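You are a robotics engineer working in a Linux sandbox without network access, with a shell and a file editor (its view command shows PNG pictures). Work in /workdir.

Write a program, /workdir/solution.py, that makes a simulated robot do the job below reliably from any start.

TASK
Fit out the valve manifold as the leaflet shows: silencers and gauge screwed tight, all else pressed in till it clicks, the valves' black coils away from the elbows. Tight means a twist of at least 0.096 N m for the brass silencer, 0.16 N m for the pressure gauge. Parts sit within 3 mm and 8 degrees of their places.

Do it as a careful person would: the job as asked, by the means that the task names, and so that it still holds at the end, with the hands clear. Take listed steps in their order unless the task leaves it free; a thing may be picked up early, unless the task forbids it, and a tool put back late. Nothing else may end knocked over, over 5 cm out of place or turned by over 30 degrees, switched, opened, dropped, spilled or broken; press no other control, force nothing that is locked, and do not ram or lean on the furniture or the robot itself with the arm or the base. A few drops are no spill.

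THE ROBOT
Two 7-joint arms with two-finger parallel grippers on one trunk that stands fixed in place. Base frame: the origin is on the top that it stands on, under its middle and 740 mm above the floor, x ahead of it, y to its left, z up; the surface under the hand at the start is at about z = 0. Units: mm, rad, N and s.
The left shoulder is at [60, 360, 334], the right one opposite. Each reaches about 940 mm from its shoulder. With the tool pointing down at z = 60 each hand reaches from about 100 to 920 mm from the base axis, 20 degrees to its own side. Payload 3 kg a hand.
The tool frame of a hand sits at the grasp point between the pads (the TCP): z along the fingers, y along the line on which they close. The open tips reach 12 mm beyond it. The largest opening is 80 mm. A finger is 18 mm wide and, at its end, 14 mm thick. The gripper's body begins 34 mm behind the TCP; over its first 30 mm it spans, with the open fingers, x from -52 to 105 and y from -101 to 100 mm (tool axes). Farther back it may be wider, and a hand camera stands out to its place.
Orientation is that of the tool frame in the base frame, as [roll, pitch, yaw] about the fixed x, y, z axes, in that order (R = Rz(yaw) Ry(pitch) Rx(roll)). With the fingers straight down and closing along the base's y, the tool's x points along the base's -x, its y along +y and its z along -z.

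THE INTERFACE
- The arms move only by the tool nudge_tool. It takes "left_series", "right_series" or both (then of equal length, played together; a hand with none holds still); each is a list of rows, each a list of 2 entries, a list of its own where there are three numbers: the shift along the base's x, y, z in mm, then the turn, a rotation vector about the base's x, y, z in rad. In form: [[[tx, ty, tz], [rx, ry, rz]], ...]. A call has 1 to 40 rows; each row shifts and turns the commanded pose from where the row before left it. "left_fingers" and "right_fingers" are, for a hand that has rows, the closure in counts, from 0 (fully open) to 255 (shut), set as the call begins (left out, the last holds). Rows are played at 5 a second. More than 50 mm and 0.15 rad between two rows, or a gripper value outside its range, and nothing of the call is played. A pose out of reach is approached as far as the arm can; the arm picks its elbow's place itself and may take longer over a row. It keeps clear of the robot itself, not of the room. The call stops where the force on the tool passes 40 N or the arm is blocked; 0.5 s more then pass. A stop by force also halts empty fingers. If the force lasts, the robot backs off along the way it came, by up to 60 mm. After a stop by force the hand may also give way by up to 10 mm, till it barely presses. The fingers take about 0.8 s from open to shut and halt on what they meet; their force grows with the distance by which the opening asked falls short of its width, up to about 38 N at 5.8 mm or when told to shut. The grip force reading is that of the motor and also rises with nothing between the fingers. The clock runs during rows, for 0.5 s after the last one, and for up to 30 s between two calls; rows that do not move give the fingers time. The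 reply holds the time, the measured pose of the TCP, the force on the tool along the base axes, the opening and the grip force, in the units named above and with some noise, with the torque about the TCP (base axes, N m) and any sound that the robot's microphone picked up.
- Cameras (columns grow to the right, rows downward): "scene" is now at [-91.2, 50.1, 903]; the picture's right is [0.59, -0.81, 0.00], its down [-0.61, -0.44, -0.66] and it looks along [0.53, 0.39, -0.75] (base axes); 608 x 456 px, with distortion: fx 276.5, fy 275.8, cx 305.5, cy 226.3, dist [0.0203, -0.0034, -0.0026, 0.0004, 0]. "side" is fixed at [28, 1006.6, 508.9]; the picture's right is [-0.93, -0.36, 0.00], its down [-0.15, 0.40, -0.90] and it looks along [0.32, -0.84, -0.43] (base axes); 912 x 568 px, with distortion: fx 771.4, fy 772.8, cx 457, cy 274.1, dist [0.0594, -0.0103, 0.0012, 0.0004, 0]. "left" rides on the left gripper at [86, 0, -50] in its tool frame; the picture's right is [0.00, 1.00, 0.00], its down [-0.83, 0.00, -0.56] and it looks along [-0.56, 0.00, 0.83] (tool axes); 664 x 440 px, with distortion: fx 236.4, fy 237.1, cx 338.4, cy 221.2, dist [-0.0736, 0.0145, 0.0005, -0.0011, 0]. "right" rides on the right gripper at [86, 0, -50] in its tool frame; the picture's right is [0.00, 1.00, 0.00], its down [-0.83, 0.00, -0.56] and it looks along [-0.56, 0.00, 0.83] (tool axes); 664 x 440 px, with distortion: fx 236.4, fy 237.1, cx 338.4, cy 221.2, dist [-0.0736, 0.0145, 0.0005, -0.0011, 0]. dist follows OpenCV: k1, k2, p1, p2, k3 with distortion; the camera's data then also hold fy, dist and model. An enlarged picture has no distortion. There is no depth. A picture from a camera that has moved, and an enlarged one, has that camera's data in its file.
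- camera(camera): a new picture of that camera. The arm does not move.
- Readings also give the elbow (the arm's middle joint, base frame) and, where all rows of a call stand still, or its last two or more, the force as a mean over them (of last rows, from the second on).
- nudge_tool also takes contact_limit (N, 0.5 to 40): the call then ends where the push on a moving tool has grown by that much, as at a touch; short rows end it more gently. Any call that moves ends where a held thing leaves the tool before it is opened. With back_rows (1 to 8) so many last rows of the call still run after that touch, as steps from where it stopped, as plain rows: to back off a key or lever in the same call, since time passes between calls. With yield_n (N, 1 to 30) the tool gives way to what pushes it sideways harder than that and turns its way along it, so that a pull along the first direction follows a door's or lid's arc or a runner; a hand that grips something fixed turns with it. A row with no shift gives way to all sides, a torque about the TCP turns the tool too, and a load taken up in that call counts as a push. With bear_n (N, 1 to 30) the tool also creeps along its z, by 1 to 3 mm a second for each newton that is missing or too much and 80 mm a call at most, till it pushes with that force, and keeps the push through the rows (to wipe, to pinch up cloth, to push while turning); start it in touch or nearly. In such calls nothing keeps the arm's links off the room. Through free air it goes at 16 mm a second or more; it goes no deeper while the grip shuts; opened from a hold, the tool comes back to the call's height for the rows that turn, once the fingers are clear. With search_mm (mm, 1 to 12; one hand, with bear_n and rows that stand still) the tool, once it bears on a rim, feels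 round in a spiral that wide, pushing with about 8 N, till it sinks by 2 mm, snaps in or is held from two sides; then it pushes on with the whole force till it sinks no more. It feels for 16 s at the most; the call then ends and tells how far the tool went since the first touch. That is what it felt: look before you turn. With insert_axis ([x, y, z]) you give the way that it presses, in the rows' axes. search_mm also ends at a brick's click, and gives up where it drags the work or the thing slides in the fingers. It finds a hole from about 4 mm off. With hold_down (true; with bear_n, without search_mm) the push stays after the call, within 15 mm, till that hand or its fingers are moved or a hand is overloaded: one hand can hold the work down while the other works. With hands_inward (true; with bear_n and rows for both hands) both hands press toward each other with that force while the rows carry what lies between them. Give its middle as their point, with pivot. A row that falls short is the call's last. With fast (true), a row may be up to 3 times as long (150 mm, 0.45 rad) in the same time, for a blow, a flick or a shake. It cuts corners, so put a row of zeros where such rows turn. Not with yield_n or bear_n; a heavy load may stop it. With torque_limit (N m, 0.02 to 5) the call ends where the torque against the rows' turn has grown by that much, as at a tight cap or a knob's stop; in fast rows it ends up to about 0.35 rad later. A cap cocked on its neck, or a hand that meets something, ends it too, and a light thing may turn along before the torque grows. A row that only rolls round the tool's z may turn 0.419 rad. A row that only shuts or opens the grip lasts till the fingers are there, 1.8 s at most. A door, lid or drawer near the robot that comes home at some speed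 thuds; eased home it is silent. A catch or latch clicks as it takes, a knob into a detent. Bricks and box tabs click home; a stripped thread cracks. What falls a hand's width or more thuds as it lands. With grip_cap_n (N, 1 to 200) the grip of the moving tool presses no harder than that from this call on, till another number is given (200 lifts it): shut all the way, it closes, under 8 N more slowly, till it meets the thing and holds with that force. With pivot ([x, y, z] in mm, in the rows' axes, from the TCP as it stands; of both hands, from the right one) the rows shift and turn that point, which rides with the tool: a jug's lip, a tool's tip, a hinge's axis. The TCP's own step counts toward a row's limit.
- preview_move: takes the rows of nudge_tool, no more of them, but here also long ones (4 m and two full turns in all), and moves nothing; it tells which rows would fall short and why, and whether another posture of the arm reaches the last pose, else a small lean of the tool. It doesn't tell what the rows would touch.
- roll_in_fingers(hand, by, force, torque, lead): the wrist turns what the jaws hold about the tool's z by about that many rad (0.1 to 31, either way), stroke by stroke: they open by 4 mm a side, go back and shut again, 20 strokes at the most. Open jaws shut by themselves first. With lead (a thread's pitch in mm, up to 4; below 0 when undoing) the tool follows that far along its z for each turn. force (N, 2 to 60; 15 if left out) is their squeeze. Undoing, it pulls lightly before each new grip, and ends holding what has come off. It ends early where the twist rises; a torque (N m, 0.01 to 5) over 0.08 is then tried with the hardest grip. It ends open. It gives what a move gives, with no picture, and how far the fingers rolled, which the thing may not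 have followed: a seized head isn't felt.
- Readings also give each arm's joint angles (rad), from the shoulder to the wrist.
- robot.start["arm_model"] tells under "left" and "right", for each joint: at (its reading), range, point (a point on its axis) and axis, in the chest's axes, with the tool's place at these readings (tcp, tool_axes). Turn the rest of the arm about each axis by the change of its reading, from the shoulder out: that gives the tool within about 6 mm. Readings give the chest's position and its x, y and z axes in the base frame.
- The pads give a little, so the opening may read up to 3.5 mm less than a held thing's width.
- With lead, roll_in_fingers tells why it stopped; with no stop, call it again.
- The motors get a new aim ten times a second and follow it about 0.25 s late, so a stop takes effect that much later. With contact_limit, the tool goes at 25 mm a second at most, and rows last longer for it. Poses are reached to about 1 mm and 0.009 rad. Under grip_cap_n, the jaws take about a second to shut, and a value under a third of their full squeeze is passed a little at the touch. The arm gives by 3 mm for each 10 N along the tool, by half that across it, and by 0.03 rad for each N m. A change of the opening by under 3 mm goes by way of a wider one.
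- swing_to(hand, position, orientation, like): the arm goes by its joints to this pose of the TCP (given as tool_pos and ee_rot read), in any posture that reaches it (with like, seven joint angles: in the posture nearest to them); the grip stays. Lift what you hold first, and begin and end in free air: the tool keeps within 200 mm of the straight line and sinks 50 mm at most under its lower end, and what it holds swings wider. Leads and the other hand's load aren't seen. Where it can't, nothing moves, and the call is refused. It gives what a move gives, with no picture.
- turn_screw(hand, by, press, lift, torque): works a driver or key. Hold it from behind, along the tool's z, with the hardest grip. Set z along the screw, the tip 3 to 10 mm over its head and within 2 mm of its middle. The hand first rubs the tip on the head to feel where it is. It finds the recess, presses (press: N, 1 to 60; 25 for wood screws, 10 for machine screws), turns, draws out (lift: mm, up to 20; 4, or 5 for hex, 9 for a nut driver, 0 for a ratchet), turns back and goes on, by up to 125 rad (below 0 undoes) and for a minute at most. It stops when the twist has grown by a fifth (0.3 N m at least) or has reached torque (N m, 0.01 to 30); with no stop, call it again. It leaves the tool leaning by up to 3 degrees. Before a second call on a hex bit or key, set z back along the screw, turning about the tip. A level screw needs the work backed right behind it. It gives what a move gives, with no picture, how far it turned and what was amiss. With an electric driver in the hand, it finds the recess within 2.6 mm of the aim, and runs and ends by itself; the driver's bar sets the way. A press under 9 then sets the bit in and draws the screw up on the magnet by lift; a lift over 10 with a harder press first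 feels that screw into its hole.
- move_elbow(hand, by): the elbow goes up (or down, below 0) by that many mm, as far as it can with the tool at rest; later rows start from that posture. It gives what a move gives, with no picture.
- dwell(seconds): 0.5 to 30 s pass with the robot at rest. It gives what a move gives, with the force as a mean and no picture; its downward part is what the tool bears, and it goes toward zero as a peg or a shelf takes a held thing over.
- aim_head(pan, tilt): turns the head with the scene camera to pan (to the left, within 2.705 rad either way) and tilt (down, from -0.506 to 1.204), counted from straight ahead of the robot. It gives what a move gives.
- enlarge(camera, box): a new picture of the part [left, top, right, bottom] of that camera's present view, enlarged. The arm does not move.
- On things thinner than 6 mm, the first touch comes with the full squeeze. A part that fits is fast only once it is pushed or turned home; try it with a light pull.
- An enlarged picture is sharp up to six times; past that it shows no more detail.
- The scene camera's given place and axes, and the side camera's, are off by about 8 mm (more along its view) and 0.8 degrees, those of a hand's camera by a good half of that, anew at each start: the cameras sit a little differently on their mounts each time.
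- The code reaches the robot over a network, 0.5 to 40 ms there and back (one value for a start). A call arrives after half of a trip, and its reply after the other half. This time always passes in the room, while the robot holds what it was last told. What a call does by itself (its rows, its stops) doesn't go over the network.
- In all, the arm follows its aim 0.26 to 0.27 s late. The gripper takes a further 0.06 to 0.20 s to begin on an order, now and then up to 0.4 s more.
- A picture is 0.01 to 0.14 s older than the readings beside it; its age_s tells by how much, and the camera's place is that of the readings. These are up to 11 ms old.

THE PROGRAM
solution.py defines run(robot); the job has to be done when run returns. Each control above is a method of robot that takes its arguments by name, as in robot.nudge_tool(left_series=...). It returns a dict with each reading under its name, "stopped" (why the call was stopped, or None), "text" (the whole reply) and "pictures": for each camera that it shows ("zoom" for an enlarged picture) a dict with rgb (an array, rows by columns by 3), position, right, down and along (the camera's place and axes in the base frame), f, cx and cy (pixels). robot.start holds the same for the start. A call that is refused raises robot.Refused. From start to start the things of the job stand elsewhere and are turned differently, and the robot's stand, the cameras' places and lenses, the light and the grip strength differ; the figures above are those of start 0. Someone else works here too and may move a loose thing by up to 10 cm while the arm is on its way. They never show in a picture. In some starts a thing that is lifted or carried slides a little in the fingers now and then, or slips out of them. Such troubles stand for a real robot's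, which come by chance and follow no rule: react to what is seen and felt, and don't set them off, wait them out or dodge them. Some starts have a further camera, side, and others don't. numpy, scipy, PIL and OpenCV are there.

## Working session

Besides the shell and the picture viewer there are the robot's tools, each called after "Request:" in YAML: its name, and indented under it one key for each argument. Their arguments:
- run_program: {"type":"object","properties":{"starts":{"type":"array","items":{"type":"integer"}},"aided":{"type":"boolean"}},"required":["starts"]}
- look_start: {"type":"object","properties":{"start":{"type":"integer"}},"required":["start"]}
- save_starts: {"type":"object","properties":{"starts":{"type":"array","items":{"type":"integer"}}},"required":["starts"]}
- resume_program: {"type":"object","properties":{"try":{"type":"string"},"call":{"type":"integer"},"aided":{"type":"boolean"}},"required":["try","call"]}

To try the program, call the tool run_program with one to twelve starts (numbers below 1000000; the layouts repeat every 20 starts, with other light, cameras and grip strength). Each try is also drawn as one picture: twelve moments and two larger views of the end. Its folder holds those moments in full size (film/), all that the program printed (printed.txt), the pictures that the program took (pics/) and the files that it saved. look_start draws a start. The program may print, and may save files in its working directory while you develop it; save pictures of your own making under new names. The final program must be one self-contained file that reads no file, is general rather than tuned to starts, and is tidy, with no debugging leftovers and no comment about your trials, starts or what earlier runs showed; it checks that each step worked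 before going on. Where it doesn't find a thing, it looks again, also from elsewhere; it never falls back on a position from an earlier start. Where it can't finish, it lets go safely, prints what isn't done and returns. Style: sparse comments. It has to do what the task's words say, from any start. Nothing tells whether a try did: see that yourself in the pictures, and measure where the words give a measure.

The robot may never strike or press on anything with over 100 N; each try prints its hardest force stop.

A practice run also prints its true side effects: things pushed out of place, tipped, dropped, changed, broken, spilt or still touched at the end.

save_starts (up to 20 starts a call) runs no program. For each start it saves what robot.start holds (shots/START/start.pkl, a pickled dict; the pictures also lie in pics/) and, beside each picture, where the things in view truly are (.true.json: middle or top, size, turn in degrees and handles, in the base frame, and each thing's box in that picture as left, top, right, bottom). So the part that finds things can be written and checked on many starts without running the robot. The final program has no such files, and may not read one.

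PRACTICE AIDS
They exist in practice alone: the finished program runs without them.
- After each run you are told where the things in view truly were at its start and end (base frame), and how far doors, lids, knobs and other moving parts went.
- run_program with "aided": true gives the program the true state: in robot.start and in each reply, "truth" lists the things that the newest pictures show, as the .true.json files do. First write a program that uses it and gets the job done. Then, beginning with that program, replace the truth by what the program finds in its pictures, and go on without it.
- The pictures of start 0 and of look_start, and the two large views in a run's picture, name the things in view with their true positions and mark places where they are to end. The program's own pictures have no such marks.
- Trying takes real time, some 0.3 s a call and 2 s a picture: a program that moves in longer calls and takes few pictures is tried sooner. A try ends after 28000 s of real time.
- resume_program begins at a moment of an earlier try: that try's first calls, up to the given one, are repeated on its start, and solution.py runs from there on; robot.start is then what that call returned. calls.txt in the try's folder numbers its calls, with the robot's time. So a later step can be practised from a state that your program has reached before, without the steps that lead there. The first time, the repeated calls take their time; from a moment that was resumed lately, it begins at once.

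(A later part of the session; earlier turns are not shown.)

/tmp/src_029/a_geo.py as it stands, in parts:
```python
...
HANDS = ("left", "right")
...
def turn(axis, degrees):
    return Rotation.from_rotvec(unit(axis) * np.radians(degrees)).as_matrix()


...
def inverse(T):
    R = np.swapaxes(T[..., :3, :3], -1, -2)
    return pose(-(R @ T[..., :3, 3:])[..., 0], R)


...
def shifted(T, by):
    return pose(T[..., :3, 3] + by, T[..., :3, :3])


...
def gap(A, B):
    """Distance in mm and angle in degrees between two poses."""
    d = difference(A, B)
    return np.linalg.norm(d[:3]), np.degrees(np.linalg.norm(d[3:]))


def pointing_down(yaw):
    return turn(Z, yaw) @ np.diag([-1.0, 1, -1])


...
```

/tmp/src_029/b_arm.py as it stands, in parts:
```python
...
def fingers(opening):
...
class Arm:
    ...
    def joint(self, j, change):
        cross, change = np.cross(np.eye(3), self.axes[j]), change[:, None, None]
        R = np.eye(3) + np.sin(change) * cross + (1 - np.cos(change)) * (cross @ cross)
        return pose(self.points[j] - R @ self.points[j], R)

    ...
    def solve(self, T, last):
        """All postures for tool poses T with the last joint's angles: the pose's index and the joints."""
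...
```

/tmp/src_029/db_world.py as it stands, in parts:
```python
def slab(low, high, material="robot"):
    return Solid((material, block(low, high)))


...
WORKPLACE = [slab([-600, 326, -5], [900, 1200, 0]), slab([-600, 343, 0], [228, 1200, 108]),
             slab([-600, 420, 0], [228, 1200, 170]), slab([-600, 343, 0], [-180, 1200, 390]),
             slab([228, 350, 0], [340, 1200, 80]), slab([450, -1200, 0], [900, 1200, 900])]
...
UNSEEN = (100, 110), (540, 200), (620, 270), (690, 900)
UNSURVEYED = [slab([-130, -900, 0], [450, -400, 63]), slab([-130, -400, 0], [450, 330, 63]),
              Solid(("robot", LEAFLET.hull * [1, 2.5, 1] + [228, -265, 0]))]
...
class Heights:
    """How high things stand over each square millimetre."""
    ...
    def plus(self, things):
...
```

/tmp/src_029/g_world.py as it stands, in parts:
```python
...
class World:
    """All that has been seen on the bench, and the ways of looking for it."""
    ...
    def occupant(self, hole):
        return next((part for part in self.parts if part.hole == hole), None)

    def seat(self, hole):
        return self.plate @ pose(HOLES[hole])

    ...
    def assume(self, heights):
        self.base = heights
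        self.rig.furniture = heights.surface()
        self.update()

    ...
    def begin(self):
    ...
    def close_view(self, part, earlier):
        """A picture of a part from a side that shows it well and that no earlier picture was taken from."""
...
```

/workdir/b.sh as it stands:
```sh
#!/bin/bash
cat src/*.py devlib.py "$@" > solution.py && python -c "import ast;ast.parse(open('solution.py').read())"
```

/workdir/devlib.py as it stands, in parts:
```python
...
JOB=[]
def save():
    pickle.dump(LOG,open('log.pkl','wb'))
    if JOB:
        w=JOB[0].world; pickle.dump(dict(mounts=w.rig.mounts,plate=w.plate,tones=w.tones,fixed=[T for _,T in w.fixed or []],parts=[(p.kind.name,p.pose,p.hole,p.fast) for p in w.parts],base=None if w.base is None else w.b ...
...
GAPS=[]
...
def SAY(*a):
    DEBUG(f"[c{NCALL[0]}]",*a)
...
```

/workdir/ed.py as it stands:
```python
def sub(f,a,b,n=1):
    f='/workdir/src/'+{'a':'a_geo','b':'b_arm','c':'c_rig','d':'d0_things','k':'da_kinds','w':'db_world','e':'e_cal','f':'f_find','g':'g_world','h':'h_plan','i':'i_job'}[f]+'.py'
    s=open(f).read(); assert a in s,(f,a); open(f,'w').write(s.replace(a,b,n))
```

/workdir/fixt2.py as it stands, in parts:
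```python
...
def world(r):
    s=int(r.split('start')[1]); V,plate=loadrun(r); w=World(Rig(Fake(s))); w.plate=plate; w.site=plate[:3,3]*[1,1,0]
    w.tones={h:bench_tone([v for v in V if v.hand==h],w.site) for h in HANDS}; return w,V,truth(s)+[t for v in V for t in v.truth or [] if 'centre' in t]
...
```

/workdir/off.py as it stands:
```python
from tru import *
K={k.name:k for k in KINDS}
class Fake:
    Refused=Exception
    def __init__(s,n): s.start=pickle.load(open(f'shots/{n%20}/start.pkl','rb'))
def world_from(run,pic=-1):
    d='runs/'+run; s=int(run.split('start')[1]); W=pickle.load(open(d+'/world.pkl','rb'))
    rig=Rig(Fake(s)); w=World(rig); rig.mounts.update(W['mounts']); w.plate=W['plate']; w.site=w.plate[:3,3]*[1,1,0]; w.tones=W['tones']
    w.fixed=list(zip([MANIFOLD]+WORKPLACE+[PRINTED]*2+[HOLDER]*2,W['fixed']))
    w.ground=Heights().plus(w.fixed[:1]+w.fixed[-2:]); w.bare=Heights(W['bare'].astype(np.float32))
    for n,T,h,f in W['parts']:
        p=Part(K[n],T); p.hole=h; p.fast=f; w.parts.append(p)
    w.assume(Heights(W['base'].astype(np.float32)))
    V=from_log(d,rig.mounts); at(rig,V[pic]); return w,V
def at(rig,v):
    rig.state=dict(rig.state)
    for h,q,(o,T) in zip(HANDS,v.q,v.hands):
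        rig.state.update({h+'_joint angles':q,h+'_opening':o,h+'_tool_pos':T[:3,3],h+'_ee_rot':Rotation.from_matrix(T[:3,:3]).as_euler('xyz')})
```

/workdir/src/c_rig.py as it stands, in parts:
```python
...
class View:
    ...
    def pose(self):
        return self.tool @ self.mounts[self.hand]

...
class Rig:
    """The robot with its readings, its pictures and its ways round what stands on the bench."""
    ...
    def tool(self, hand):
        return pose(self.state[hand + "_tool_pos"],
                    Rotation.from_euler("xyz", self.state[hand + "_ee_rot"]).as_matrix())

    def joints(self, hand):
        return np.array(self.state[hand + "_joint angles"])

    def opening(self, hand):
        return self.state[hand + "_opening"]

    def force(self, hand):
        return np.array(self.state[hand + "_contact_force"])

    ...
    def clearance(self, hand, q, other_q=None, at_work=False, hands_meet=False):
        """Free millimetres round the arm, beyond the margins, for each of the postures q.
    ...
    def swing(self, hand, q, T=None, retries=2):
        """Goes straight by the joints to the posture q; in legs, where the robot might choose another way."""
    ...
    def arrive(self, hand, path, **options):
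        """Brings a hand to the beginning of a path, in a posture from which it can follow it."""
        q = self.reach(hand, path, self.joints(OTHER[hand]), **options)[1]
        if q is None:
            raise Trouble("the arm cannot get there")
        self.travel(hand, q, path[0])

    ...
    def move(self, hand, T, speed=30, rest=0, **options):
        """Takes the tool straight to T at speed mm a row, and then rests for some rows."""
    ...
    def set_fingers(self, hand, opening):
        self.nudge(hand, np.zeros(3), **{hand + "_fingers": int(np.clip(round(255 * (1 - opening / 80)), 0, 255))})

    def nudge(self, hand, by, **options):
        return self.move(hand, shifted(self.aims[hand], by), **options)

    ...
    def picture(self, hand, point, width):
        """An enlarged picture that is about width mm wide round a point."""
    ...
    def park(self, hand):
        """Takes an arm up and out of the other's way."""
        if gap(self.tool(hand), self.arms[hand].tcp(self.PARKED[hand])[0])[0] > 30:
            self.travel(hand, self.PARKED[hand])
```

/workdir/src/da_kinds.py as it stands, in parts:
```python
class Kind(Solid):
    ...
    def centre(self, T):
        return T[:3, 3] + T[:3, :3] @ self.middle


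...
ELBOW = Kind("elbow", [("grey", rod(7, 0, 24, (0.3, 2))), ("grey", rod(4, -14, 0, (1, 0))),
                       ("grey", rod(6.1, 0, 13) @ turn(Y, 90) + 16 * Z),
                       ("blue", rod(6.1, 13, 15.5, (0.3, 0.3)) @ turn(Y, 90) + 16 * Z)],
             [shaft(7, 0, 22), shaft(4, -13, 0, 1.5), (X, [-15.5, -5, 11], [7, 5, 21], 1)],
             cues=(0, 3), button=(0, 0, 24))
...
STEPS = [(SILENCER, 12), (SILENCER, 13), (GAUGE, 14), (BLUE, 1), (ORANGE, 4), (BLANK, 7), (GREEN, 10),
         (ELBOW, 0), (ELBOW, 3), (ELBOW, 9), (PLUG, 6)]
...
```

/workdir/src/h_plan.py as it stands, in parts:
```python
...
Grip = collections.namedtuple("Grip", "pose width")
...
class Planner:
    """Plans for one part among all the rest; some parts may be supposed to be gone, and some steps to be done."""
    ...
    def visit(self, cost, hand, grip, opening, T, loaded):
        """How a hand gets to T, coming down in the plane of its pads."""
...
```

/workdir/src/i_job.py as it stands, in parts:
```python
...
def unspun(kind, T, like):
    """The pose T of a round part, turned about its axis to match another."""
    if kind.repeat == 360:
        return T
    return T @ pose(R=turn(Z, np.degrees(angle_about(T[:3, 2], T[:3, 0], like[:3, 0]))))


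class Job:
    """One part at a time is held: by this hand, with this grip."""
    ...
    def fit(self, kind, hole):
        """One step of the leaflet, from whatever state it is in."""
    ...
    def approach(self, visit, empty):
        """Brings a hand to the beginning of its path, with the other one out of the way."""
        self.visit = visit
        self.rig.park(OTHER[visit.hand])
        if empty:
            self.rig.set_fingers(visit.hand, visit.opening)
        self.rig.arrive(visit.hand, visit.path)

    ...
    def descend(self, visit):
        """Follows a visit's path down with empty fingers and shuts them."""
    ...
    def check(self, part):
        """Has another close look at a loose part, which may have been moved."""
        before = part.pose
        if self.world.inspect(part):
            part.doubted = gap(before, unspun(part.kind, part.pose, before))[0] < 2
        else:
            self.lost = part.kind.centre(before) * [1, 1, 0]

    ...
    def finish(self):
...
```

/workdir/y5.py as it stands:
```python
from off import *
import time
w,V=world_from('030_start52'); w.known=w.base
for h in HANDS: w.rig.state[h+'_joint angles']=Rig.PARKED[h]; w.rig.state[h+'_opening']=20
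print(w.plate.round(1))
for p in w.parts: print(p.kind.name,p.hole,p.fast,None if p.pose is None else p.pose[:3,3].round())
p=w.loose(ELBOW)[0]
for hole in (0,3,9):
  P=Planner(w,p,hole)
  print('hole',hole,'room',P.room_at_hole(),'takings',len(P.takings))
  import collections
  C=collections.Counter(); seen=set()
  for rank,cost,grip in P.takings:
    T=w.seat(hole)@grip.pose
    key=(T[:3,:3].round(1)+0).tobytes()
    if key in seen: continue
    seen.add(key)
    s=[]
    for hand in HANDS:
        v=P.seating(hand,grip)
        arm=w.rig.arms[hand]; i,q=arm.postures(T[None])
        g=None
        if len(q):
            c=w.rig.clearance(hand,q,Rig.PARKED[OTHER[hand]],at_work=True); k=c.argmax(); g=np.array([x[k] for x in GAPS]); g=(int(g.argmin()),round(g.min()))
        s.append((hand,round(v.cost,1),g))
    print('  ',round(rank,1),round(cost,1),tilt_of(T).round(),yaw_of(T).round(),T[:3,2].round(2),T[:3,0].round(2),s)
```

```bash
cd /workdir && cp -r src /tmp/src_030 && cat ed.py && grep -n "fingers(" src/*.py | grep -v set_fingers | cut -c1-170 && python - <<'EOF'
from ed import sub
sub('b','''                    [[-10.7, h + 8, -14], [10.7, h + 22, -6]],
                    [[-10.7, h + 9, -34], [10.7, h + 27, -14]]])''','''                    [[-10.7, h + 8, -14], [10.7, h + 20.5, -6]],
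                    [[-10.7, h + 9, -21], [10.7, h + 24, -14]],
                    [[-10.7, h + 9, -34], [10.7, h + 27, -21]]])''')
sub('h','fingers(opening)[::3]','fingers(opening)[::4]')
sub('b','''        index, q = self.solve(np.repeat(T, len(last), 0), np.tile(last, len(T)))
        return index // len(last), q
''','''        index, q = self.solve(np.repeat(T, len(last), 0), np.tile(last, len(T)))
        if len(T) == 1 and len(q) < 30:
            # A stretched arm swivels far for a small turn of its last joint.
            finer = (np.unique(q[:, 6])[:, None] + np.linspace(-0.04, 0.04, 5)).ravel()
            index, q = self.solve(np.repeat(T, len(finer), 0), finer)
            return 0 * index, q
        return index // len(last), q
''')
sub('b','''        changes = np.linspace(-0.3, 0.3, 7)
''','''        changes = np.array([-0.3, -0.2, -0.1, -0.05, -0.02, 0, 0.02, 0.05, 0.1, 0.2, 0.3])
''')
EOF
python y5.py 2>&1 | tail -32 | cut -c1-200; python y6.py | grep -v "inf, inf" | head -40 | cut -c1-150
```

```text
def sub(f,a,b,n=1):
    f='/workdir/src/'+{'a':'a_geo','b':'b_arm','c':'c_rig','d':'d0_things','k':'da_kinds','w':'db_world','e':'e_cal','f':'f_find','g':'g_world','h':'h_plan','i':'i_job'}[f]+'.py'
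    s=open(f).read(); assert a in s,(f,a); open(f,'w').write(s.replace(a,b,n))
src/b_arm.py:27:def fingers(opening):
src/b_arm.py:40:    parts = (fingers(opening), 1), (PALM[[0, 1, 3, 4]], 2), (PALM[[2, 5, 6, 7]], 5)
src/c_rig.py:100:        other_hand = np.vstack([PALM, fingers(self.opening(OTHER[hand])), [[[-35, -35, -20], [35, 35, 45]]]])
src/f_find.py:26:    return Solid(*[("robot", block(*box)) for box in np.vstack([fingers(opening), PALM[:1]])])
src/h_plan.py:119:    return (box_skin(fingers(opening), 3).astype(np.float32),
src/h_plan.py:126:    points = hand_skin(round(opening), spacing) if spacing else box_skin(fingers(opening)[::3], 9)
src/h_plan.py:127:    return box_distance(apply(stations, points), np.vstack([PALM, fingers(width)]) if spacing else fingers(width)).min(-1)
elbow None False [227.  98.   7.]
plug None False [440. 347.  11.]
hole 0 room True takings 160
   1.7 1.7 0.0 90.0 [ 0.  0. -1.] [-1. -0. -0.] [('left', inf, (0, -43)), ('right', inf, (5, -46))]
   1.7 1.7 0.0 -90.0 [-0. -0. -1.] [ 1.  0. -0.] [('left', inf, (0, 11)), ('right', inf, (4, -25))]
   2.0 0.3 30.0 -90.0 [ 0.5  -0.   -0.87] [ 0.87 -0.    0.5 ] [('left', inf, None), ('right', inf, (4, -85))]
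   2.0 0.3 30.0 90.0 [ 0.5   0.   -0.87] [-0.87 -0.   -0.5 ] [('left', inf, None), ('right', inf, (4, -85))]
   2.3 1.7 15.0 -90.0 [ 0.26 -0.   -0.97] [ 0.97 -0.    0.26] [('left', inf, None), ('right', inf, (4, -55))]
   2.3 1.7 15.0 90.0 [ 0.26  0.   -0.97] [-0.97 -0.   -0.26] [('left', inf, None), ('right', inf, (5, -57))]
   3.0 0.9 15.0 90.0 [-0.26 -0.   -0.97] [-0.97 -0.    0.26] [('left', inf, (0, -23)), ('right', inf, (5, -25))]
   3.7 1.6 15.0 -90.0 [-0.26  0.   -0.97] [ 0.97 -0.   -0.26] [('left', inf, (0, 24)), ('right', inf, (4, -1))]
hole 3 room True takings 160
   0.0 0.0 0.0 90.0 [ 0.  0. -1.] [-1. -0. -0.] [('left', inf, (0, -59)), ('right', inf, (5, -61))]
   0.0 0.0 0.0 -90.0 [-0. -0. -1.] [ 1.  0. -0.] [('left', inf, (0, 5)), ('right', np.float64(2.3), (5, 3))]
   0.8 0.2 15.0 -90.0 [ 0.26 -0.   -0.97] [ 0.97 -0.    0.26] [('left', inf, None), ('right', inf, (4, -42))]
   0.8 0.2 15.0 90.0 [ 0.26  0.   -0.97] [-0.97 -0.   -0.26] [('left', inf, None), ('right', inf, (5, -78))]
   1.5 0.3 30.0 -90.0 [ 0.5  -0.   -0.87] [ 0.87 -0.    0.5 ] [('left', inf, None), ('right', inf, (4, -99))]
   1.5 0.3 30.0 90.0 [ 0.5   0.   -0.87] [-0.87 -0.   -0.5 ] [('left', inf, None), ('right', inf, (4, -99))]
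   1.8 1.2 15.0 90.0 [-0.26  0.   -0.97] [-0.97 -0.    0.26] [('left', inf, (0, -36)), ('right', inf, (5, -38))]
   2.2 1.6 15.0 -90.0 [-0.26  0.   -0.97] [ 0.97 -0.   -0.26] [('left', inf, (0, 19)), ('right', np.float64(0.9), (5, 17))]
hole 9 room True takings 178
   0.0 0.0 0.0 90.0 [ 0.  0. -1.] [-1. -0. -0.] [('left', inf, (0, -43)), ('right', inf, (5, -45))]
   0.0 0.0 0.0 -90.0 [-0. -0. -1.] [ 1.  0. -0.] [('left', inf, (0, 12)), ('right', np.float64(0.5), (5, 10))]
   0.8 0.2 15.0 -90.0 [ 0.26 -0.   -0.97] [ 0.97 -0.    0.26] [('left', inf, None), ('right', inf, (5, -18))]
   0.8 0.2 15.0 90.0 [ 0.26 -0.   -0.97] [-0.97 -0.   -0.26] [('left', inf, None), ('right', inf, (5, -56))]
   1.5 0.3 30.0 -90.0 [ 0.5  -0.   -0.87] [ 0.87 -0.    0.5 ] [('left', inf, None), ('right', inf, (4, -70))]
   1.5 0.3 30.0 90.0 [ 0.5   0.   -0.87] [-0.87 -0.   -0.5 ] [('left', inf, None), ('right', inf, (4, -70))]
   1.5 0.9 15.0 90.0 [-0.26 -0.   -0.97] [-0.97 -0.    0.26] [('left', inf, (0, -22)), ('right', inf, (5, -24))]
   2.0 1.4 15.0 -90.0 [-0.26  0.   -0.97] [ 0.97 -0.   -0.26] [('left', inf, (0, 29)), ('right', np.float64(0.6), (5, 27))]
   4.0 1.3 30.0 -90.0 [-0.5   0.   -0.87] [ 0.87 -0.   -0.5 ] [('left', inf, (0, -44)), ('right', np.float64(2.8), (5, 42))]
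   5.8 2.7 15.0 -75.0 [ 0.25  0.07 -0.97] [0.93 0.25 0.26] [('left', inf, None), ('right', inf, (5, -21))]
   5.8 2.7 15.0 105.0 [ 0.25  0.07 -0.97] [-0.93 -0.25 -0.26] [('left', inf, None), ('right', inf, (5, -23))]
[[  1.   -0.    0.  215.9]
 [  0.    1.    0.  413. ]
 [  0.    0.    1.   26. ]
 [  0.    0.    0.    1. ]]
reserve 1
reserve 0
   2.3 0.6 15.0 [212.5 413.   53.6] [inf, np.float64(4.5)]
   2.0 0.6 15.0 [214.9 413.   52.9] [inf, np.float64(4.5)]
   1.6 2.1 15.0 [214.4 413.   51. ] [inf, np.float64(6.0)]
   1.2 2.1 15.0 [213.9 413.   49.1] [inf, np.float64(6.1)]
   0.6 3.6 15.0 [213.1 413.   46.2] [inf, np.float64(7.6)]
   1.7 1.1 15.0 [217.4 413.   52.3] [inf, np.float64(5.0)]
   1.3 2.1 15.0 [216.8 413.   50.3] [inf, np.float64(6.0)]
   0.9 3.6 15.0 [216.3 413.   48.4] [inf, np.float64(7.6)]
   0.3 3.6 15.0 [215.5 413.   45.5] [inf, np.float64(7.6)]
   1.8 3.1 15.0 [219.8 413.   51.6] [inf, np.float64(7.0)]
   1.4 3.1 15.0 [219.3 413.   49.7] [inf, np.float64(7.1)]
   2.3 0.6 15.0 [212.5 413.   53.6] [inf, np.float64(4.5)]
   2.0 0.6 15.0 [214.9 413.   52.9] [inf, np.float64(4.5)]
   1.6 2.1 15.0 [214.4 413.   51. ] [inf, np.float64(6.0)]
   1.2 2.1 15.0 [213.9 413.   49.1] [inf, np.float64(6.1)]
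   0.6 3.6 15.0 [213.1 413.   46.2] [inf, np.float64(7.6)]
   1.7 1.1 15.0 [217.4 413.   52.3] [inf, np.float64(5.0)]
   1.3 2.1 15.0 [216.8 413.   50.3] [inf, np.float64(6.0)]
   0.9 3.6 15.0 [216.3 413.   48.4] [inf, np.float64(7.6)]
   0.3 3.6 15.0 [215.5 413.   45.5] [inf, np.float64(7.6)]
   1.8 3.1 15.0 [219.8 413.   51.6] [inf, np.float64(7.0)]
   1.4 3.1 15.0 [219.3 413.   49.7] [inf, np.float64(7.1)]
   0.9 3.1 15.0 [218.7 413.   47.8] [inf, np.float64(7.1)]
0 50 [ 0.  0. -1.] [('left', (array([  12.,  114.,  770.,   inf,  229.,  270.,  643., 1002.]), array([-0.33,  0.15,  0.28,  2.94,  2.56, -0.07,  0.53]
0 56 [ 0.  0. -1.] [('left', (array([ 13., 120., 776.,  inf, 230., 270., 646., 997.]), array([-0.5 ,  0.13,  0.44,  2.94,  2.58, -0.1 ,  0.49]))), ('r
5 50 [-0.09 -0.   -1.  ] [('left', (array([  17.,  113.,  793.,   inf,  239.,  272.,  662., 1002.]), array([-0.69,  0.23,  0.72,  2.94,  2.27, -0.19, 
5 56 [-0.09 -0.   -1.  ] [('left', (array([ 18., 119., 797.,  inf, 241., 272., 668., 997.]), array([-0.85,  0.22,  0.87,  2.94,  2.28, -0.22,  0.87]))
8 50 [-0.14 -0.   -0.99] [('left', (array([  20.,  109.,  791.,   inf,  248.,  273.,  687., 1000.]), array([-0.87,  0.31,  0.89,  2.92,  2.18, -0.29, 
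8 56 [-0.14 -0.   -0.99] [('left', (array([ 22., 115., 791.,  inf, 251., 274., 696., 996.]), array([-1.  ,  0.32,  1.01,  2.92,  2.17, -0.33,  0.97]))
10 50 [-0.17 -0.   -0.98] [('left', (array([  22.,  105.,  787.,   inf,  258.,  274.,  716., 1000.]), array([-1.01,  0.4 ,  1.02,  2.92,  2.07, -0.39,
10 56 [-0.17 -0.   -0.98] [('left', (array([ 24., 111., 787.,  inf, 261., 275., 728., 995.]), array([-1.11,  0.43,  1.12,  2.92,  2.06, -0.43,  1.07])
12 50 [-0.21 -0.   -0.98] [('left', (array([ 24., 100., 787.,  inf, 265., 275., 739., 999.]), array([-1.06,  0.47,  1.05,  2.89,  2.05, -0.46,  1.07])
12 56 [-0.21 -0.   -0.98] [('left', (array([ 26., 105., 791.,  inf, 262., 276., 731., 995.]), array([-1.06,  0.44,  1.04,  2.87,  2.14, -0.46,  0.97])
15 50 [-0.26 -0.   -0.97] [('left', (array([ 27., 108., 712.,  inf, 208., 276., 636., 999.]), array([-2.57, -0.51,  2.14,  2.8 , -2.31, -0.44, -1.24])
```

```bash
cd /workdir && cat > m_probe.py <<'EOF'
def run(robot):
    job=Job(robot); rig=job.rig; w=job.world; P=__import__('builtins').print
    w.assume(Heights().plus([(slab([x, -700, 0], [800, 900, z]), np.eye(4)) for x, z in UNSEEN]))
    for hand in HANDS:
        rig.nudge(hand, (370 - rig.tool(hand)[2, 3]) * Z, **{hand + "_fingers": 0})
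    for hand in HANDS: rig.park(hand)
    rig.set_fingers('right',14)
    w.site=np.array([250,350,0.])
    w.assume(Heights().plus([(solid, pose(w.site)) for solid in WORKPLACE + UNSURVEYED[2:]]))
    def TT(x,y,z,lean,flip=0):
        return pose([x,y,z],turn(Y,lean)@np.diag([1.,-1,-1])@turn(Z,flip))
    def lean(): return round(float(np.degrees(np.arcsin(-rig.tool('right')[0,2]))),1)
    def go(T,**k):
        rig.aims['right']=rig.tool('right'); r=rig.move('right',T,rest=1,**k); rig.aims['right']=rig.tool('right'); return r
    T=TT(240,380,100,15); rig.arrive('right',[T])
    for q1 in (0.42,0.1,-0.25,0.8):
        q=Rig.PARKED['left'].copy(); q[0]=q1
        rig.swing('left',q); P('=== left',rig.joints('left').round(2))
        for x,y,z in [(215,413,52),(215,377,48),(215,341,48),(224,459,54)][:3]:
            go(TT(x,y,85,15)); go(TT(x,y,z,15),speed=8); out=[x,y,z,rig.tool('right')[:3,3].round(1),lean()]
            rig.clearance('right',rig.joints('right')[None],at_work=True); out.append(np.array([g[0] for g in GAPS]).round()[[4,5]])
            for l in np.arange(13,-10,-2.):
                go(TT(x,y,z,l))
                if lean()>l+1.2: break
            rig.clearance('right',rig.joints('right')[None],at_work=True)
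            out+=['min lean',lean(),np.array([g[0] for g in GAPS]).round()[[4,5]],rig.joints('right').round(2)]
            go(TT(x,y,z,15))
            if y==413:
                for l in (17,19,21):
                    go(TT(x,y,z,l))
                out+=['max',lean(),rig.tool('right')[:3,3].round(1)]
            P(*out)
            go(TT(x,y,85,15),speed=8)
        go(T)
EOF
./b.sh m_probe.py
```

```text
(no output)
```

Request:
run_program:
  starts: [12]
  aided: true

```text
start 12: the program ran to its end; ended at 204 s after 167 calls; force stops 0; side effects: none; picture: runs/032_start12/film.png
truly, at the start (base frame, mm): blue valve middle [330.0, 434.0, 27.0], turned -107.0 degrees; orange valve middle [434.0, 632.0, 27.0], turned -158.0 degrees; green valve middle [196.0, 587.0, 27.0], turned -103.0 degrees; blanking module middle [404.0, 501.0, 23.0], turned -91.0 degrees; elbow connector middle [267.0, 174.0, 19.0], turned 13.0 degrees; elbow connector middle [320.0, 300.0, 19.0], turned -149.0 degrees; elbow connector middle [461.0, 293.0, 7.0], turned 146.0 degrees; stop plug middle [440.0, 349.0, 12.0], turned -15.0 degrees; brass silencer middle [355.0, 83.0, 23.0], turned 93.0 degrees; brass silencer middle [321.0, 175.0, 23.0], turned -85.0 degrees; pressure gauge middle [412.0, 102.0, 22.0], turned 71.0 degrees; valve holder middle [405.0, 475.0, 10.0], turned -90.0 degrees; leaflet middle [574.0, -190.0, 133.0], turned -90.0 degrees; leaflet middle [574.0, 350.0, 133.0], turned -90.0 degrees; pin carrier middle [405.0, -65.0, 29.0], turned -75.0 degrees; output flange middle [410.0, 30.0, 7.0], turned -90.0 degrees
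truly, at the end (base frame, mm): blue valve middle [330.0, 434.0, 27.0], turned -107.0 degrees; orange valve middle [434.0, 632.0, 27.0], turned -158.0 degrees; green valve middle [196.0, 587.0, 27.0], turned -103.0 degrees; blanking module middle [404.0, 501.0, 23.0], turned -91.0 degrees; elbow connector middle [267.0, 174.0, 19.0], turned 13.0 degrees; elbow connector middle [320.0, 300.0, 19.0], turned -149.0 degrees; elbow connector middle [461.0, 293.0, 7.0], turned 146.0 degrees; stop plug middle [440.0, 349.0, 12.0], turned -15.0 degrees; brass silencer middle [355.0, 83.0, 23.0], turned 93.0 degrees; brass silencer middle [321.0, 175.0, 23.0], turned -85.0 degrees; pressure gauge middle [412.0, 102.0, 22.0], turned 71.0 degrees; valve holder middle [405.0, 475.0, 10.0], turned -90.0 degrees; fitting holder middle [405.0, 225.0, 10.0], turned -90.0 degrees; leaflet middle [574.0, 350.0, 133.0], turned -90.0 degrees; ring roller middle [245.0, 35.0, 10.0], turned -90.0 degrees; ring roller middle [190.0, 35.0, 10.0], turned -90.0 degrees
=== left [ 0.4  -0.45  0.    0.94  0.02  1.3  -0.01]
215 413 52 [215.9 412.8  51.2] 15.1 [ 3. 23.] min lean 5.0 [-13.  12.] [ 0.93  1.55  1.24  0.75 -1.22  1.36 -1.52] max 18.9 [214.8 410.2  52.3]
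215 377 48 [215.9 377.7  48.4] 15.1 [27. 17.] min lean -0.6 [-6.  2.] [ 0.86  1.24  0.83  1.16 -0.91  1.1  -1.41]
215 341 48 [215.5 340.7  47.6] 15.0 [49. 17.] min lean -0.6 [22.  3.] [ 0.75  1.14  0.84  1.4  -0.93  1.02 -1.34]
=== left [ 0.1  -0.45  0.    0.95  0.    1.3   0.  ]
215 413 52 [215.9 413.3  51.6] 15.1 [ 4. 23.] min lean 0.7 [-28.   9.] [ 0.92  1.52  1.2   0.8  -1.26  1.34 -1.46] max 19.3 [214.5 410.1  52. ]
215 377 48 [214.5 376.5  47.9] 14.7 [25. 17.] min lean -1.0 [-9.  2.] [ 0.79  1.33  1.    1.16 -1.1   1.18 -1.37]
215 341 48 [215.2 340.7  47.9] 15.0 [48. 17.] min lean -0.3 [21.  3.] [ 0.66  1.26  1.02  1.38 -1.13  1.13 -1.3 ]
=== left [-0.25 -0.45 -0.    0.95 -0.    1.3   0.  ]
215 413 52 [215.6 413.   52.2] 15.2 [-3. 23.] min lean 7.0 [-21.  14.] [ 0.92  1.62  1.4   0.71 -1.35  1.42 -1.53] max 19.1 [213.8 410.   51.9]
215 377 48 [214.9 377.1  47.8] 15.0 [21. 17.] min lean -1.2 [-13.   2.] [ 0.76  1.37  1.07  1.15 -1.18  1.22 -1.34]
215 341 48 [215.  341.2  48.4] 15.3 [34. 17.] min lean -1.1 [9. 2.] [ 0.64  1.31  1.08  1.38 -1.21  1.17 -1.27]
=== left [ 0.82 -0.45 -0.    0.94 -0.03  1.31  0.01]
215 413 52 [219.5 405.9  75.2] 15.0 [10. 32.] min lean 15.0 [10. 32.] [ 0.87  1.7   1.66  0.73 -1.45  1.53 -1.56] max 15.0 [219.4 405.9  75.3]
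215 377 48 [215.5 377.5  48.7] 15.0 [30. 17.] min lean 2.5 [5. 5.] [ 0.73  1.43  1.15  1.14 -1.21  1.25 -1.36]
215 341 48 [216.2 341.   47.1] 14.8 [61. 17.] min lean -0.9 [5. 1.] [ 0.62  1.33  1.11  1.37 -1.24  1.19 -1.27]
```

```bash
cd /workdir && cat mock.py | head -120; python - <<'EOF'
from ed import sub
sub('c','np.array([0.42, -0.45, 0, 0.95, 0, 1.3, 0])','np.array([0.15, -0.45, 0, 0.95, 0, 1.3, 0])')
sub('c','- (12 if alone else 22)','- (6 if alone else 22)')
EOF
python y5.py 2>&1 | tail -32 | cut -c1-200
```

```text
from plan0 import *
import plan0, load
g=load.__dict__
class Mock:
    Refused=KeyboardInterrupt
    def __init__(s,rig): s.rig=rig; s.start=rig.robot.start; s.st=dict(s.start); s.cmd={h:rig.tool(h) for h in HANDS}; s.want=None
    def put(s,h,T,q): s.st.update({h+'_joint angles':q,h+'_tool_pos':T[:3,3],h+'_ee_rot':Rotation.from_matrix(T[:3,:3]).as_euler('xyz')}); s.cmd[h]=T
    def rep(s,**k): return {**s.st,'stopped':None,**k}
    def swing_to(s,hand,position,orientation,like): s.put(hand,pose(position,Rotation.from_euler('xyz',orientation).as_matrix()),np.array(like)); return s.rep()
    def nudge_tool(s,**k):
        h='left' if 'left_series' in k else 'right'; T=s.cmd[h]; q=np.array(s.st[h+'_joint angles']); extra={}
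        rows=k[h+'_series']
        if k.get('bear_n',0)>15: extra['heard']='snap'
        for r in rows:
            T=stepped(T,np.ravel(r)*1.); q1=s.rig.arms[h].follow(T[None],q[None])[0]
            if np.isnan(q1[0]): DEBUG('OUT OF REACH',h,T[:3,3],q)
            else: q=q1
        s.put(h,T,q)
        if h+'_fingers' in k:
            o=80*(1-k[h+'_fingers']/255); s.st[h+'_opening']=o if o>1 else s.want or 0
        return s.rep(**extra)
    def roll_in_fingers(s,**k): return s.rep(stopped='rose to the torque')
    def enlarge(s,camera,box): return {'pictures':{'zoom':s.start['pictures'][camera]}}
g['keep']=lambda *a,**k:None; World.sight=lambda *a,**k:None; g['mark']=lambda k,T,*a,**o:(T,1.5-T[2,3]/1e3-abs(T[1,0])/10); g['fit_held']=lambda k,T,*a:(T,1.5)
def insp(w,p): w.close_view(p,[]); return True
World.inspect=insp; World.begin=lambda w:None; g['save']=lambda:None; g['NOTE']=lambda *a:None
od=Job.descend
def de(j,v): j.rig.robot.want=v.grip.width-1; od(j,v)
Job.descend=de
FAILS=[]
def world_of(s,wo=world_of):
    if s!=56: return wo(s)
    from off import world_from
    w,V=world_from('029_start56'); w.known=w.base
    L=[(BLUE,262,352,27,-34),(ORANGE,307,418,27,-106),(GREEN,529,421,27,79),(BLANK,332,96,15,-20),(ELBOW,315,217,19,67),(ELBOW,453,-35,19,-107),(ELBOW,154,139,19,-98),(PLUG,189,309,17,-92),(SILENCER,320,-17,23,29),(SILENCER,493,-104,23,-159),(GAUGE,352,-75,22,-108)]
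    w.parts=[Part(k,standing({'centre':c,'yaw':y},k)) for k,*c,y in L]; w.update(); return w
oroute=Rig.route
def route(r,h,goal,direct):
    t=time.time()
    try: return oroute(r,h,goal,direct)
    except Trouble:
        FAILS.append((h,goal,dict(r.state),dict(r.loads),r.floor.grid.astype(np.float16))); pickle.dump(FAILS[:6],open(f'/tmp/fails{s}.pkl','wb')); DEBUG('NOROUTE',h,r.joints(h),goal,r.joints(OTHER[h]),time.time()-t); raise
Rig.route=route
for s in map(int,sys.argv[1:] if __name__=='__main__' else []):
    w=world_of(s); j=Job(w.rig.robot); j.rig=w.rig; j.world=w; w.rig.robot=Mock(w.rig); out=[]; t0=time.time()
    g['DEBUG']=lambda *a:open(f'/tmp/mock{s}.txt','a').write(' '.join(map(str,a))+'\n'); DEBUG=g['DEBUG']; open(f'/tmp/mock{s}.txt','w')
    for h in HANDS: w.rig.robot.put(h,w.rig.arms[h].tcp(w.rig.PARKED[h])[0],w.rig.PARKED[h]); w.rig.aims[h]=w.rig.robot.cmd[h]
    w.rig.state=w.rig.robot.rep()
    def say(*a):
        DEBUG(*a)
        if a[0]=='pick': out.append('\n  '[:0]+a[1].split()[0][:3]+a[2][0]+'R'*a[7]+'A'*a[8])
        if a[0] in('pass','put','fasten'): out.append(a[0])
        if a[0]=='TROUBLE': out.append(f'!{a[1]}!')
    g['SAY']=say; g['print']=lambda *a:None
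    try: j.work()
    except Hopeless as e: out=out[:40]+[str(e)]
    j.finish(); sys.stdout.write(f"{s} {time.time()-t0:.0f}s {' '.join(out)} {j.undone()}\n"); sys.stdout.flush()
elbow None False [227.  98.   7.]
plug None False [440. 347.  11.]
hole 0 room True takings 160
   1.7 1.7 0.0 90.0 [ 0.  0. -1.] [-1. -0. -0.] [('left', inf, (0, -43)), ('right', inf, (5, -46))]
   1.7 1.7 0.0 -90.0 [-0. -0. -1.] [ 1.  0. -0.] [('left', inf, (0, 11)), ('right', inf, (4, -25))]
   2.0 0.3 30.0 -90.0 [ 0.5  -0.   -0.87] [ 0.87 -0.    0.5 ] [('left', inf, None), ('right', inf, (4, -77))]
   2.0 0.3 30.0 90.0 [ 0.5   0.   -0.87] [-0.87 -0.   -0.5 ] [('left', inf, None), ('right', inf, (4, -77))]
   2.3 1.7 15.0 -90.0 [ 0.26 -0.   -0.97] [ 0.97 -0.    0.26] [('left', inf, None), ('right', inf, (4, -50))]
   2.3 1.7 15.0 90.0 [ 0.26  0.   -0.97] [-0.97 -0.   -0.26] [('left', inf, None), ('right', inf, (5, -57))]
   3.0 0.9 15.0 90.0 [-0.26 -0.   -0.97] [-0.97 -0.    0.26] [('left', inf, (0, -23)), ('right', inf, (5, -25))]
   3.7 1.6 15.0 -90.0 [-0.26  0.   -0.97] [ 0.97 -0.   -0.26] [('left', inf, (0, 24)), ('right', np.float64(3.7), (4, 10))]
hole 3 room True takings 160
   0.0 0.0 0.0 90.0 [ 0.  0. -1.] [-1. -0. -0.] [('left', inf, (0, -59)), ('right', inf, (5, -61))]
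   0.0 0.0 0.0 -90.0 [-0. -0. -1.] [ 1.  0. -0.] [('left', inf, (0, 5)), ('right', np.float64(2.3), (5, 3))]
   0.8 0.2 15.0 -90.0 [ 0.26 -0.   -0.97] [ 0.97 -0.    0.26] [('left', inf, None), ('right', inf, (4, -29))]
   0.8 0.2 15.0 90.0 [ 0.26  0.   -0.97] [-0.97 -0.   -0.26] [('left', inf, None), ('right', inf, (5, -78))]
   1.5 0.3 30.0 -90.0 [ 0.5  -0.   -0.87] [ 0.87 -0.    0.5 ] [('left', inf, None), ('right', inf, (4, -87))]
   1.5 0.3 30.0 90.0 [ 0.5   0.   -0.87] [-0.87 -0.   -0.5 ] [('left', inf, None), ('right', inf, (4, -87))]
   1.8 1.2 15.0 90.0 [-0.26  0.   -0.97] [-0.97 -0.    0.26] [('left', inf, (0, -36)), ('right', inf, (5, -38))]
   2.2 1.6 15.0 -90.0 [-0.26  0.   -0.97] [ 0.97 -0.   -0.26] [('left', inf, (0, 19)), ('right', np.float64(0.9), (5, 17))]
hole 9 room True takings 178
   0.0 0.0 0.0 90.0 [ 0.  0. -1.] [-1. -0. -0.] [('left', inf, (0, -43)), ('right', inf, (5, -45))]
   0.0 0.0 0.0 -90.0 [-0. -0. -1.] [ 1.  0. -0.] [('left', inf, (0, 12)), ('right', np.float64(0.5), (5, 10))]
   0.8 0.2 15.0 -90.0 [ 0.26 -0.   -0.97] [ 0.97 -0.    0.26] [('left', inf, None), ('right', inf, (5, -18))]
   0.8 0.2 15.0 90.0 [ 0.26 -0.   -0.97] [-0.97 -0.   -0.26] [('left', inf, None), ('right', inf, (5, -56))]
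   1.5 0.3 30.0 -90.0 [ 0.5  -0.   -0.87] [ 0.87 -0.    0.5 ] [('left', inf, None), ('right', inf, (4, -70))]
   1.5 0.3 30.0 90.0 [ 0.5   0.   -0.87] [-0.87 -0.   -0.5 ] [('left', inf, None), ('right', inf, (4, -70))]
   1.5 0.9 15.0 90.0 [-0.26 -0.   -0.97] [-0.97 -0.    0.26] [('left', inf, (0, -22)), ('right', inf, (5, -24))]
   2.0 1.4 15.0 -90.0 [-0.26  0.   -0.97] [ 0.97 -0.   -0.26] [('left', inf, (0, 29)), ('right', np.float64(0.7), (5, 27))]
   4.0 1.3 30.0 -90.0 [-0.5   0.   -0.87] [ 0.87 -0.   -0.5 ] [('left', inf, (0, -44)), ('right', np.float64(2.8), (5, 42))]
   5.8 2.7 15.0 -75.0 [ 0.25  0.07 -0.97] [0.93 0.25 0.26] [('left', inf, None), ('right', inf, (5, -21))]
   5.8 2.7 15.0 105.0 [ 0.25  0.07 -0.97] [-0.93 -0.25 -0.26] [('left', inf, None), ('right', inf, (5, -23))]
```

```bash
cd /workdir && python - <<'EOF'
from ed import sub
sub('c','''    def withdraw(self, hand, path):''','''    def ease(self, hand):
        """Takes most of the push off a tool; by steps, so that it never pulls."""
        for _ in range(6):
            if self.force(hand)[2] > 4:
                self.nudge(hand, 0.12 * self.force(hand)[2] * Z, rest=1)
        self.aims[hand] = self.unloaded(hand)

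    def withdraw(self, hand, path):''')
sub('c','''            T = shifted(self.tool(hand), -self.GIVE * self.force(hand))
''','''            T = self.unloaded(hand)
''')
sub('c','''    # ---- room for the arms
''','''    def unloaded(self, hand):
        """Where the tool would be without the force on it."""
        return shifted(self.tool(hand), -self.GIVE * self.force(hand))

    # ---- room for the arms
''')
sub('i','''        rig.move(hand, rig.tool(hand), rest=1)
        return high''','''        rig.ease(hand)
        SAY(" eased", rig.force(hand), rig.tool(hand)[2, 3] - seated)  # DEV
        return high''')
sub('i','''        self.judge(part, fast, [self.rig.picture(visit.hand, part.kind.centre(part.pose), 130)])

    def judge(self, part, fast, views):''','''        view = self.rig.picture(visit.hand, part.kind.centre(part.pose), 130)
        self.judge(part, fast, [view], 7 if part.refits else 5)

    def judge(self, part, fast, views, degrees):''')
sub('i','''gap(seat, unspun(kind, T, seat))[1]], [2, 6.5])''','''gap(seat, unspun(kind, T, seat))[1]], [1.7, degrees])''')
sub('i','''            if close:
                views = [world.close_view(part, [])]
                views.append(world.close_view(part, views))
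''','''            for _ in range(2 * close):
                views = views + [world.close_view(part, views)]
''')
sub('i','''            part.hole = None
            self.check(part)''','''            part.hole, part.refits = None, part.refits + 1
            self.check(part)''')
sub('i','self.judge(part, True, views)','self.judge(part, True, views, 7)')
sub('g','''self.moves, self.tries, self.doubted = 0, collections.Counter(), False''','''self.moves, self.refits, self.tries, self.doubted = 0, 0, collections.Counter(), False''')
EOF
cat > m_twist.py <<'EOF'
def run(robot):
    job=Job(robot); JOB.append(job); rig=job.rig; w=job.world; P=__import__('builtins').print
    STEPS[:]=[(ELBOW,0),(ELBOW,9),(ELBOW,3)]
    w.begin()
    off=[10]; oseat=World.seat; oins=Job.insert; ojudge=Job.judge
    def insert(j,visit,hole):
        World.seat=lambda w,h: oseat(w,h)@pose(R=turn(Z,off[0]))
        try: return oins(j,visit,hole)
        finally: World.seat=oseat
    def judge0(j,part,fast,views,deg):
        World.seat=oseat; off[0]=0; return ojudge(j,part,fast,views,20)
    def judge1(j,part,fast,views,deg):
        World.seat=oseat; off[0]=0; return ojudge(j,part,fast,views,deg)
    def truth():
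        rig.picture('right',w.seat(0)[:3,3],130)
        P([(t['centre'],t['yaw'],t.get('tilt')) for t in TRUTH[0] if t['name']=='elbow connector'])
    Job.insert=insert; Job.judge=judge0
    job.fit(ELBOW,0)
    part=w.occupant(0); truth()
    try:
        T=w.seat(0)@pose(18*Z,turn(Z,10)@pointing_down(0))
        if T[0,0]<0: T=T@pose(R=turn(Z,180))
        v=Planner(w,part,0).visit(0,'right',Grip(inverse(w.seat(0))@T,14),24,T,False)
        job.approach(v,True); job.descend(v); P('opening',rig.opening('right'))
        for k in range(5):
            r=rig.move('right',pose(T[:3,3],turn(Z,-2*(k+1))@T[:3,:3]),rest=2)
            P(k,r['right_wrist_torque'],r['right_contact_force'],r['right_opening'],r.get('heard'),r['stopped'])
        rig.set_fingers('right',24); rig.withdraw('right',v.path); truth()
    except Trouble as t: P('trouble',t)
    off[0]=10; Job.judge=judge1
    job.fit(ELBOW,9); truth()
    save(); job.finish()
EOF
./b.sh m_twist.py
```

```text
(no output)
```

Request:
run_program:
  starts: [1]
  aided: true

```text
start 1: the program ran to its end; ended at 345 s after 216 calls; force stops 0; side effects: none; picture: runs/033_start1/film.png
truly, at the start (base frame, mm): blue valve middle [257.0, 374.0, 27.0], turned -43.0 degrees; orange valve middle [540.0, 420.0, 27.0], turned 130.0 degrees; green valve middle [386.0, 424.0, 27.0], turned 64.0 degrees; blanking module middle [328.0, 218.0, 15.0], turned -75.0 degrees; elbow connector middle [331.0, 161.0, 19.0], turned 71.0 degrees; elbow connector middle [459.0, -50.0, 7.0], turned 32.0 degrees; elbow connector middle [316.0, 324.0, 19.0], turned 1.0 degrees; stop plug middle [341.0, 20.0, 17.0], turned 20.0 degrees; brass silencer middle [473.0, -118.0, 23.0], turned -9.0 degrees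; brass silencer middle [338.0, 100.0, 23.0], turned 23.0 degrees; pressure gauge middle [350.0, -69.0, 22.0], turned -105.0 degrees; leaflet middle [574.0, 150.0, 133.0], turned -90.0 degrees; third main switch middle [571.0, 542.0, 8.0], turned to 90.0 degrees (shut 0.0, open 90.0); fitting holder middle [405.0, 25.0, 10.0], turned -90.0 degrees; valve holder middle [405.0, 275.0, 10.0], turned -90.0 degrees; output flange middle [410.0, -170.0, 7.0], turned -90.0 degrees
truly, at the end (base frame, mm): blue valve middle [257.0, 374.0, 27.0], turned -43.0 degrees; orange valve middle [540.0, 420.0, 27.0], turned 130.0 degrees; green valve middle [386.0, 424.0, 27.0], turned 64.0 degrees; blanking module middle [328.0, 218.0, 15.0], turned -75.0 degrees; elbow connector middle [213.0, 213.0, 31.0], turned -90.0 degrees; elbow connector middle [459.0, -50.0, 7.0], turned 32.0 degrees; elbow connector middle [213.0, 105.0, 31.0], turned -90.0 degrees; stop plug middle [341.0, 20.0, 17.0], turned 20.0 degrees; brass silencer middle [473.0, -118.0, 23.0], turned -9.0 degrees; brass silencer middle [338.0, 100.0, 23.0], turned 23.0 degrees; pressure gauge middle [350.0, -69.0, 22.0], turned -105.0 degrees
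truly, parts that move: third main switch turns from 0 (shut) to 90 (open) degrees: 90 at the start, 90 to 90 on the way, 90 at the end
[([213.0, 212.0, 31.0], -80.0, 0), ([459.0, -50.0, 7.0], 32.0, 69), ([316.0, 324.0, 19.0], 1.0, 0)]
opening 13.0
0 [-0.12, 0.01, 0.02] [0.3, -3.5, 1.2] 13.0 None None
1 [-0.01, 0.03, 0.03] [0.3, -1.6, 0.4] 13.0 None None
2 [-0.05, -0.01, 0.04] [0.7, -3.5, 0.7] 13.0 None None
3 [-0.1, -0.01, 0.01] [0.6, -2.6, 1.4] 13.0 None None
4 [-0.1, -0.04, 0.02] [0.8, -4.3, 1.0] 13.0 None None
[([213.0, 213.0, 31.0], -90.0, 1), ([459.0, -50.0, 7.0], 32.0, 69), ([316.0, 324.0, 19.0], 1.0, 0)]
[([213.0, 213.0, 31.0], -90.0, 1), ([459.0, -50.0, 7.0], 32.0, 69), ([213.0, 105.0, 31.0], -90.0, 0)]
```

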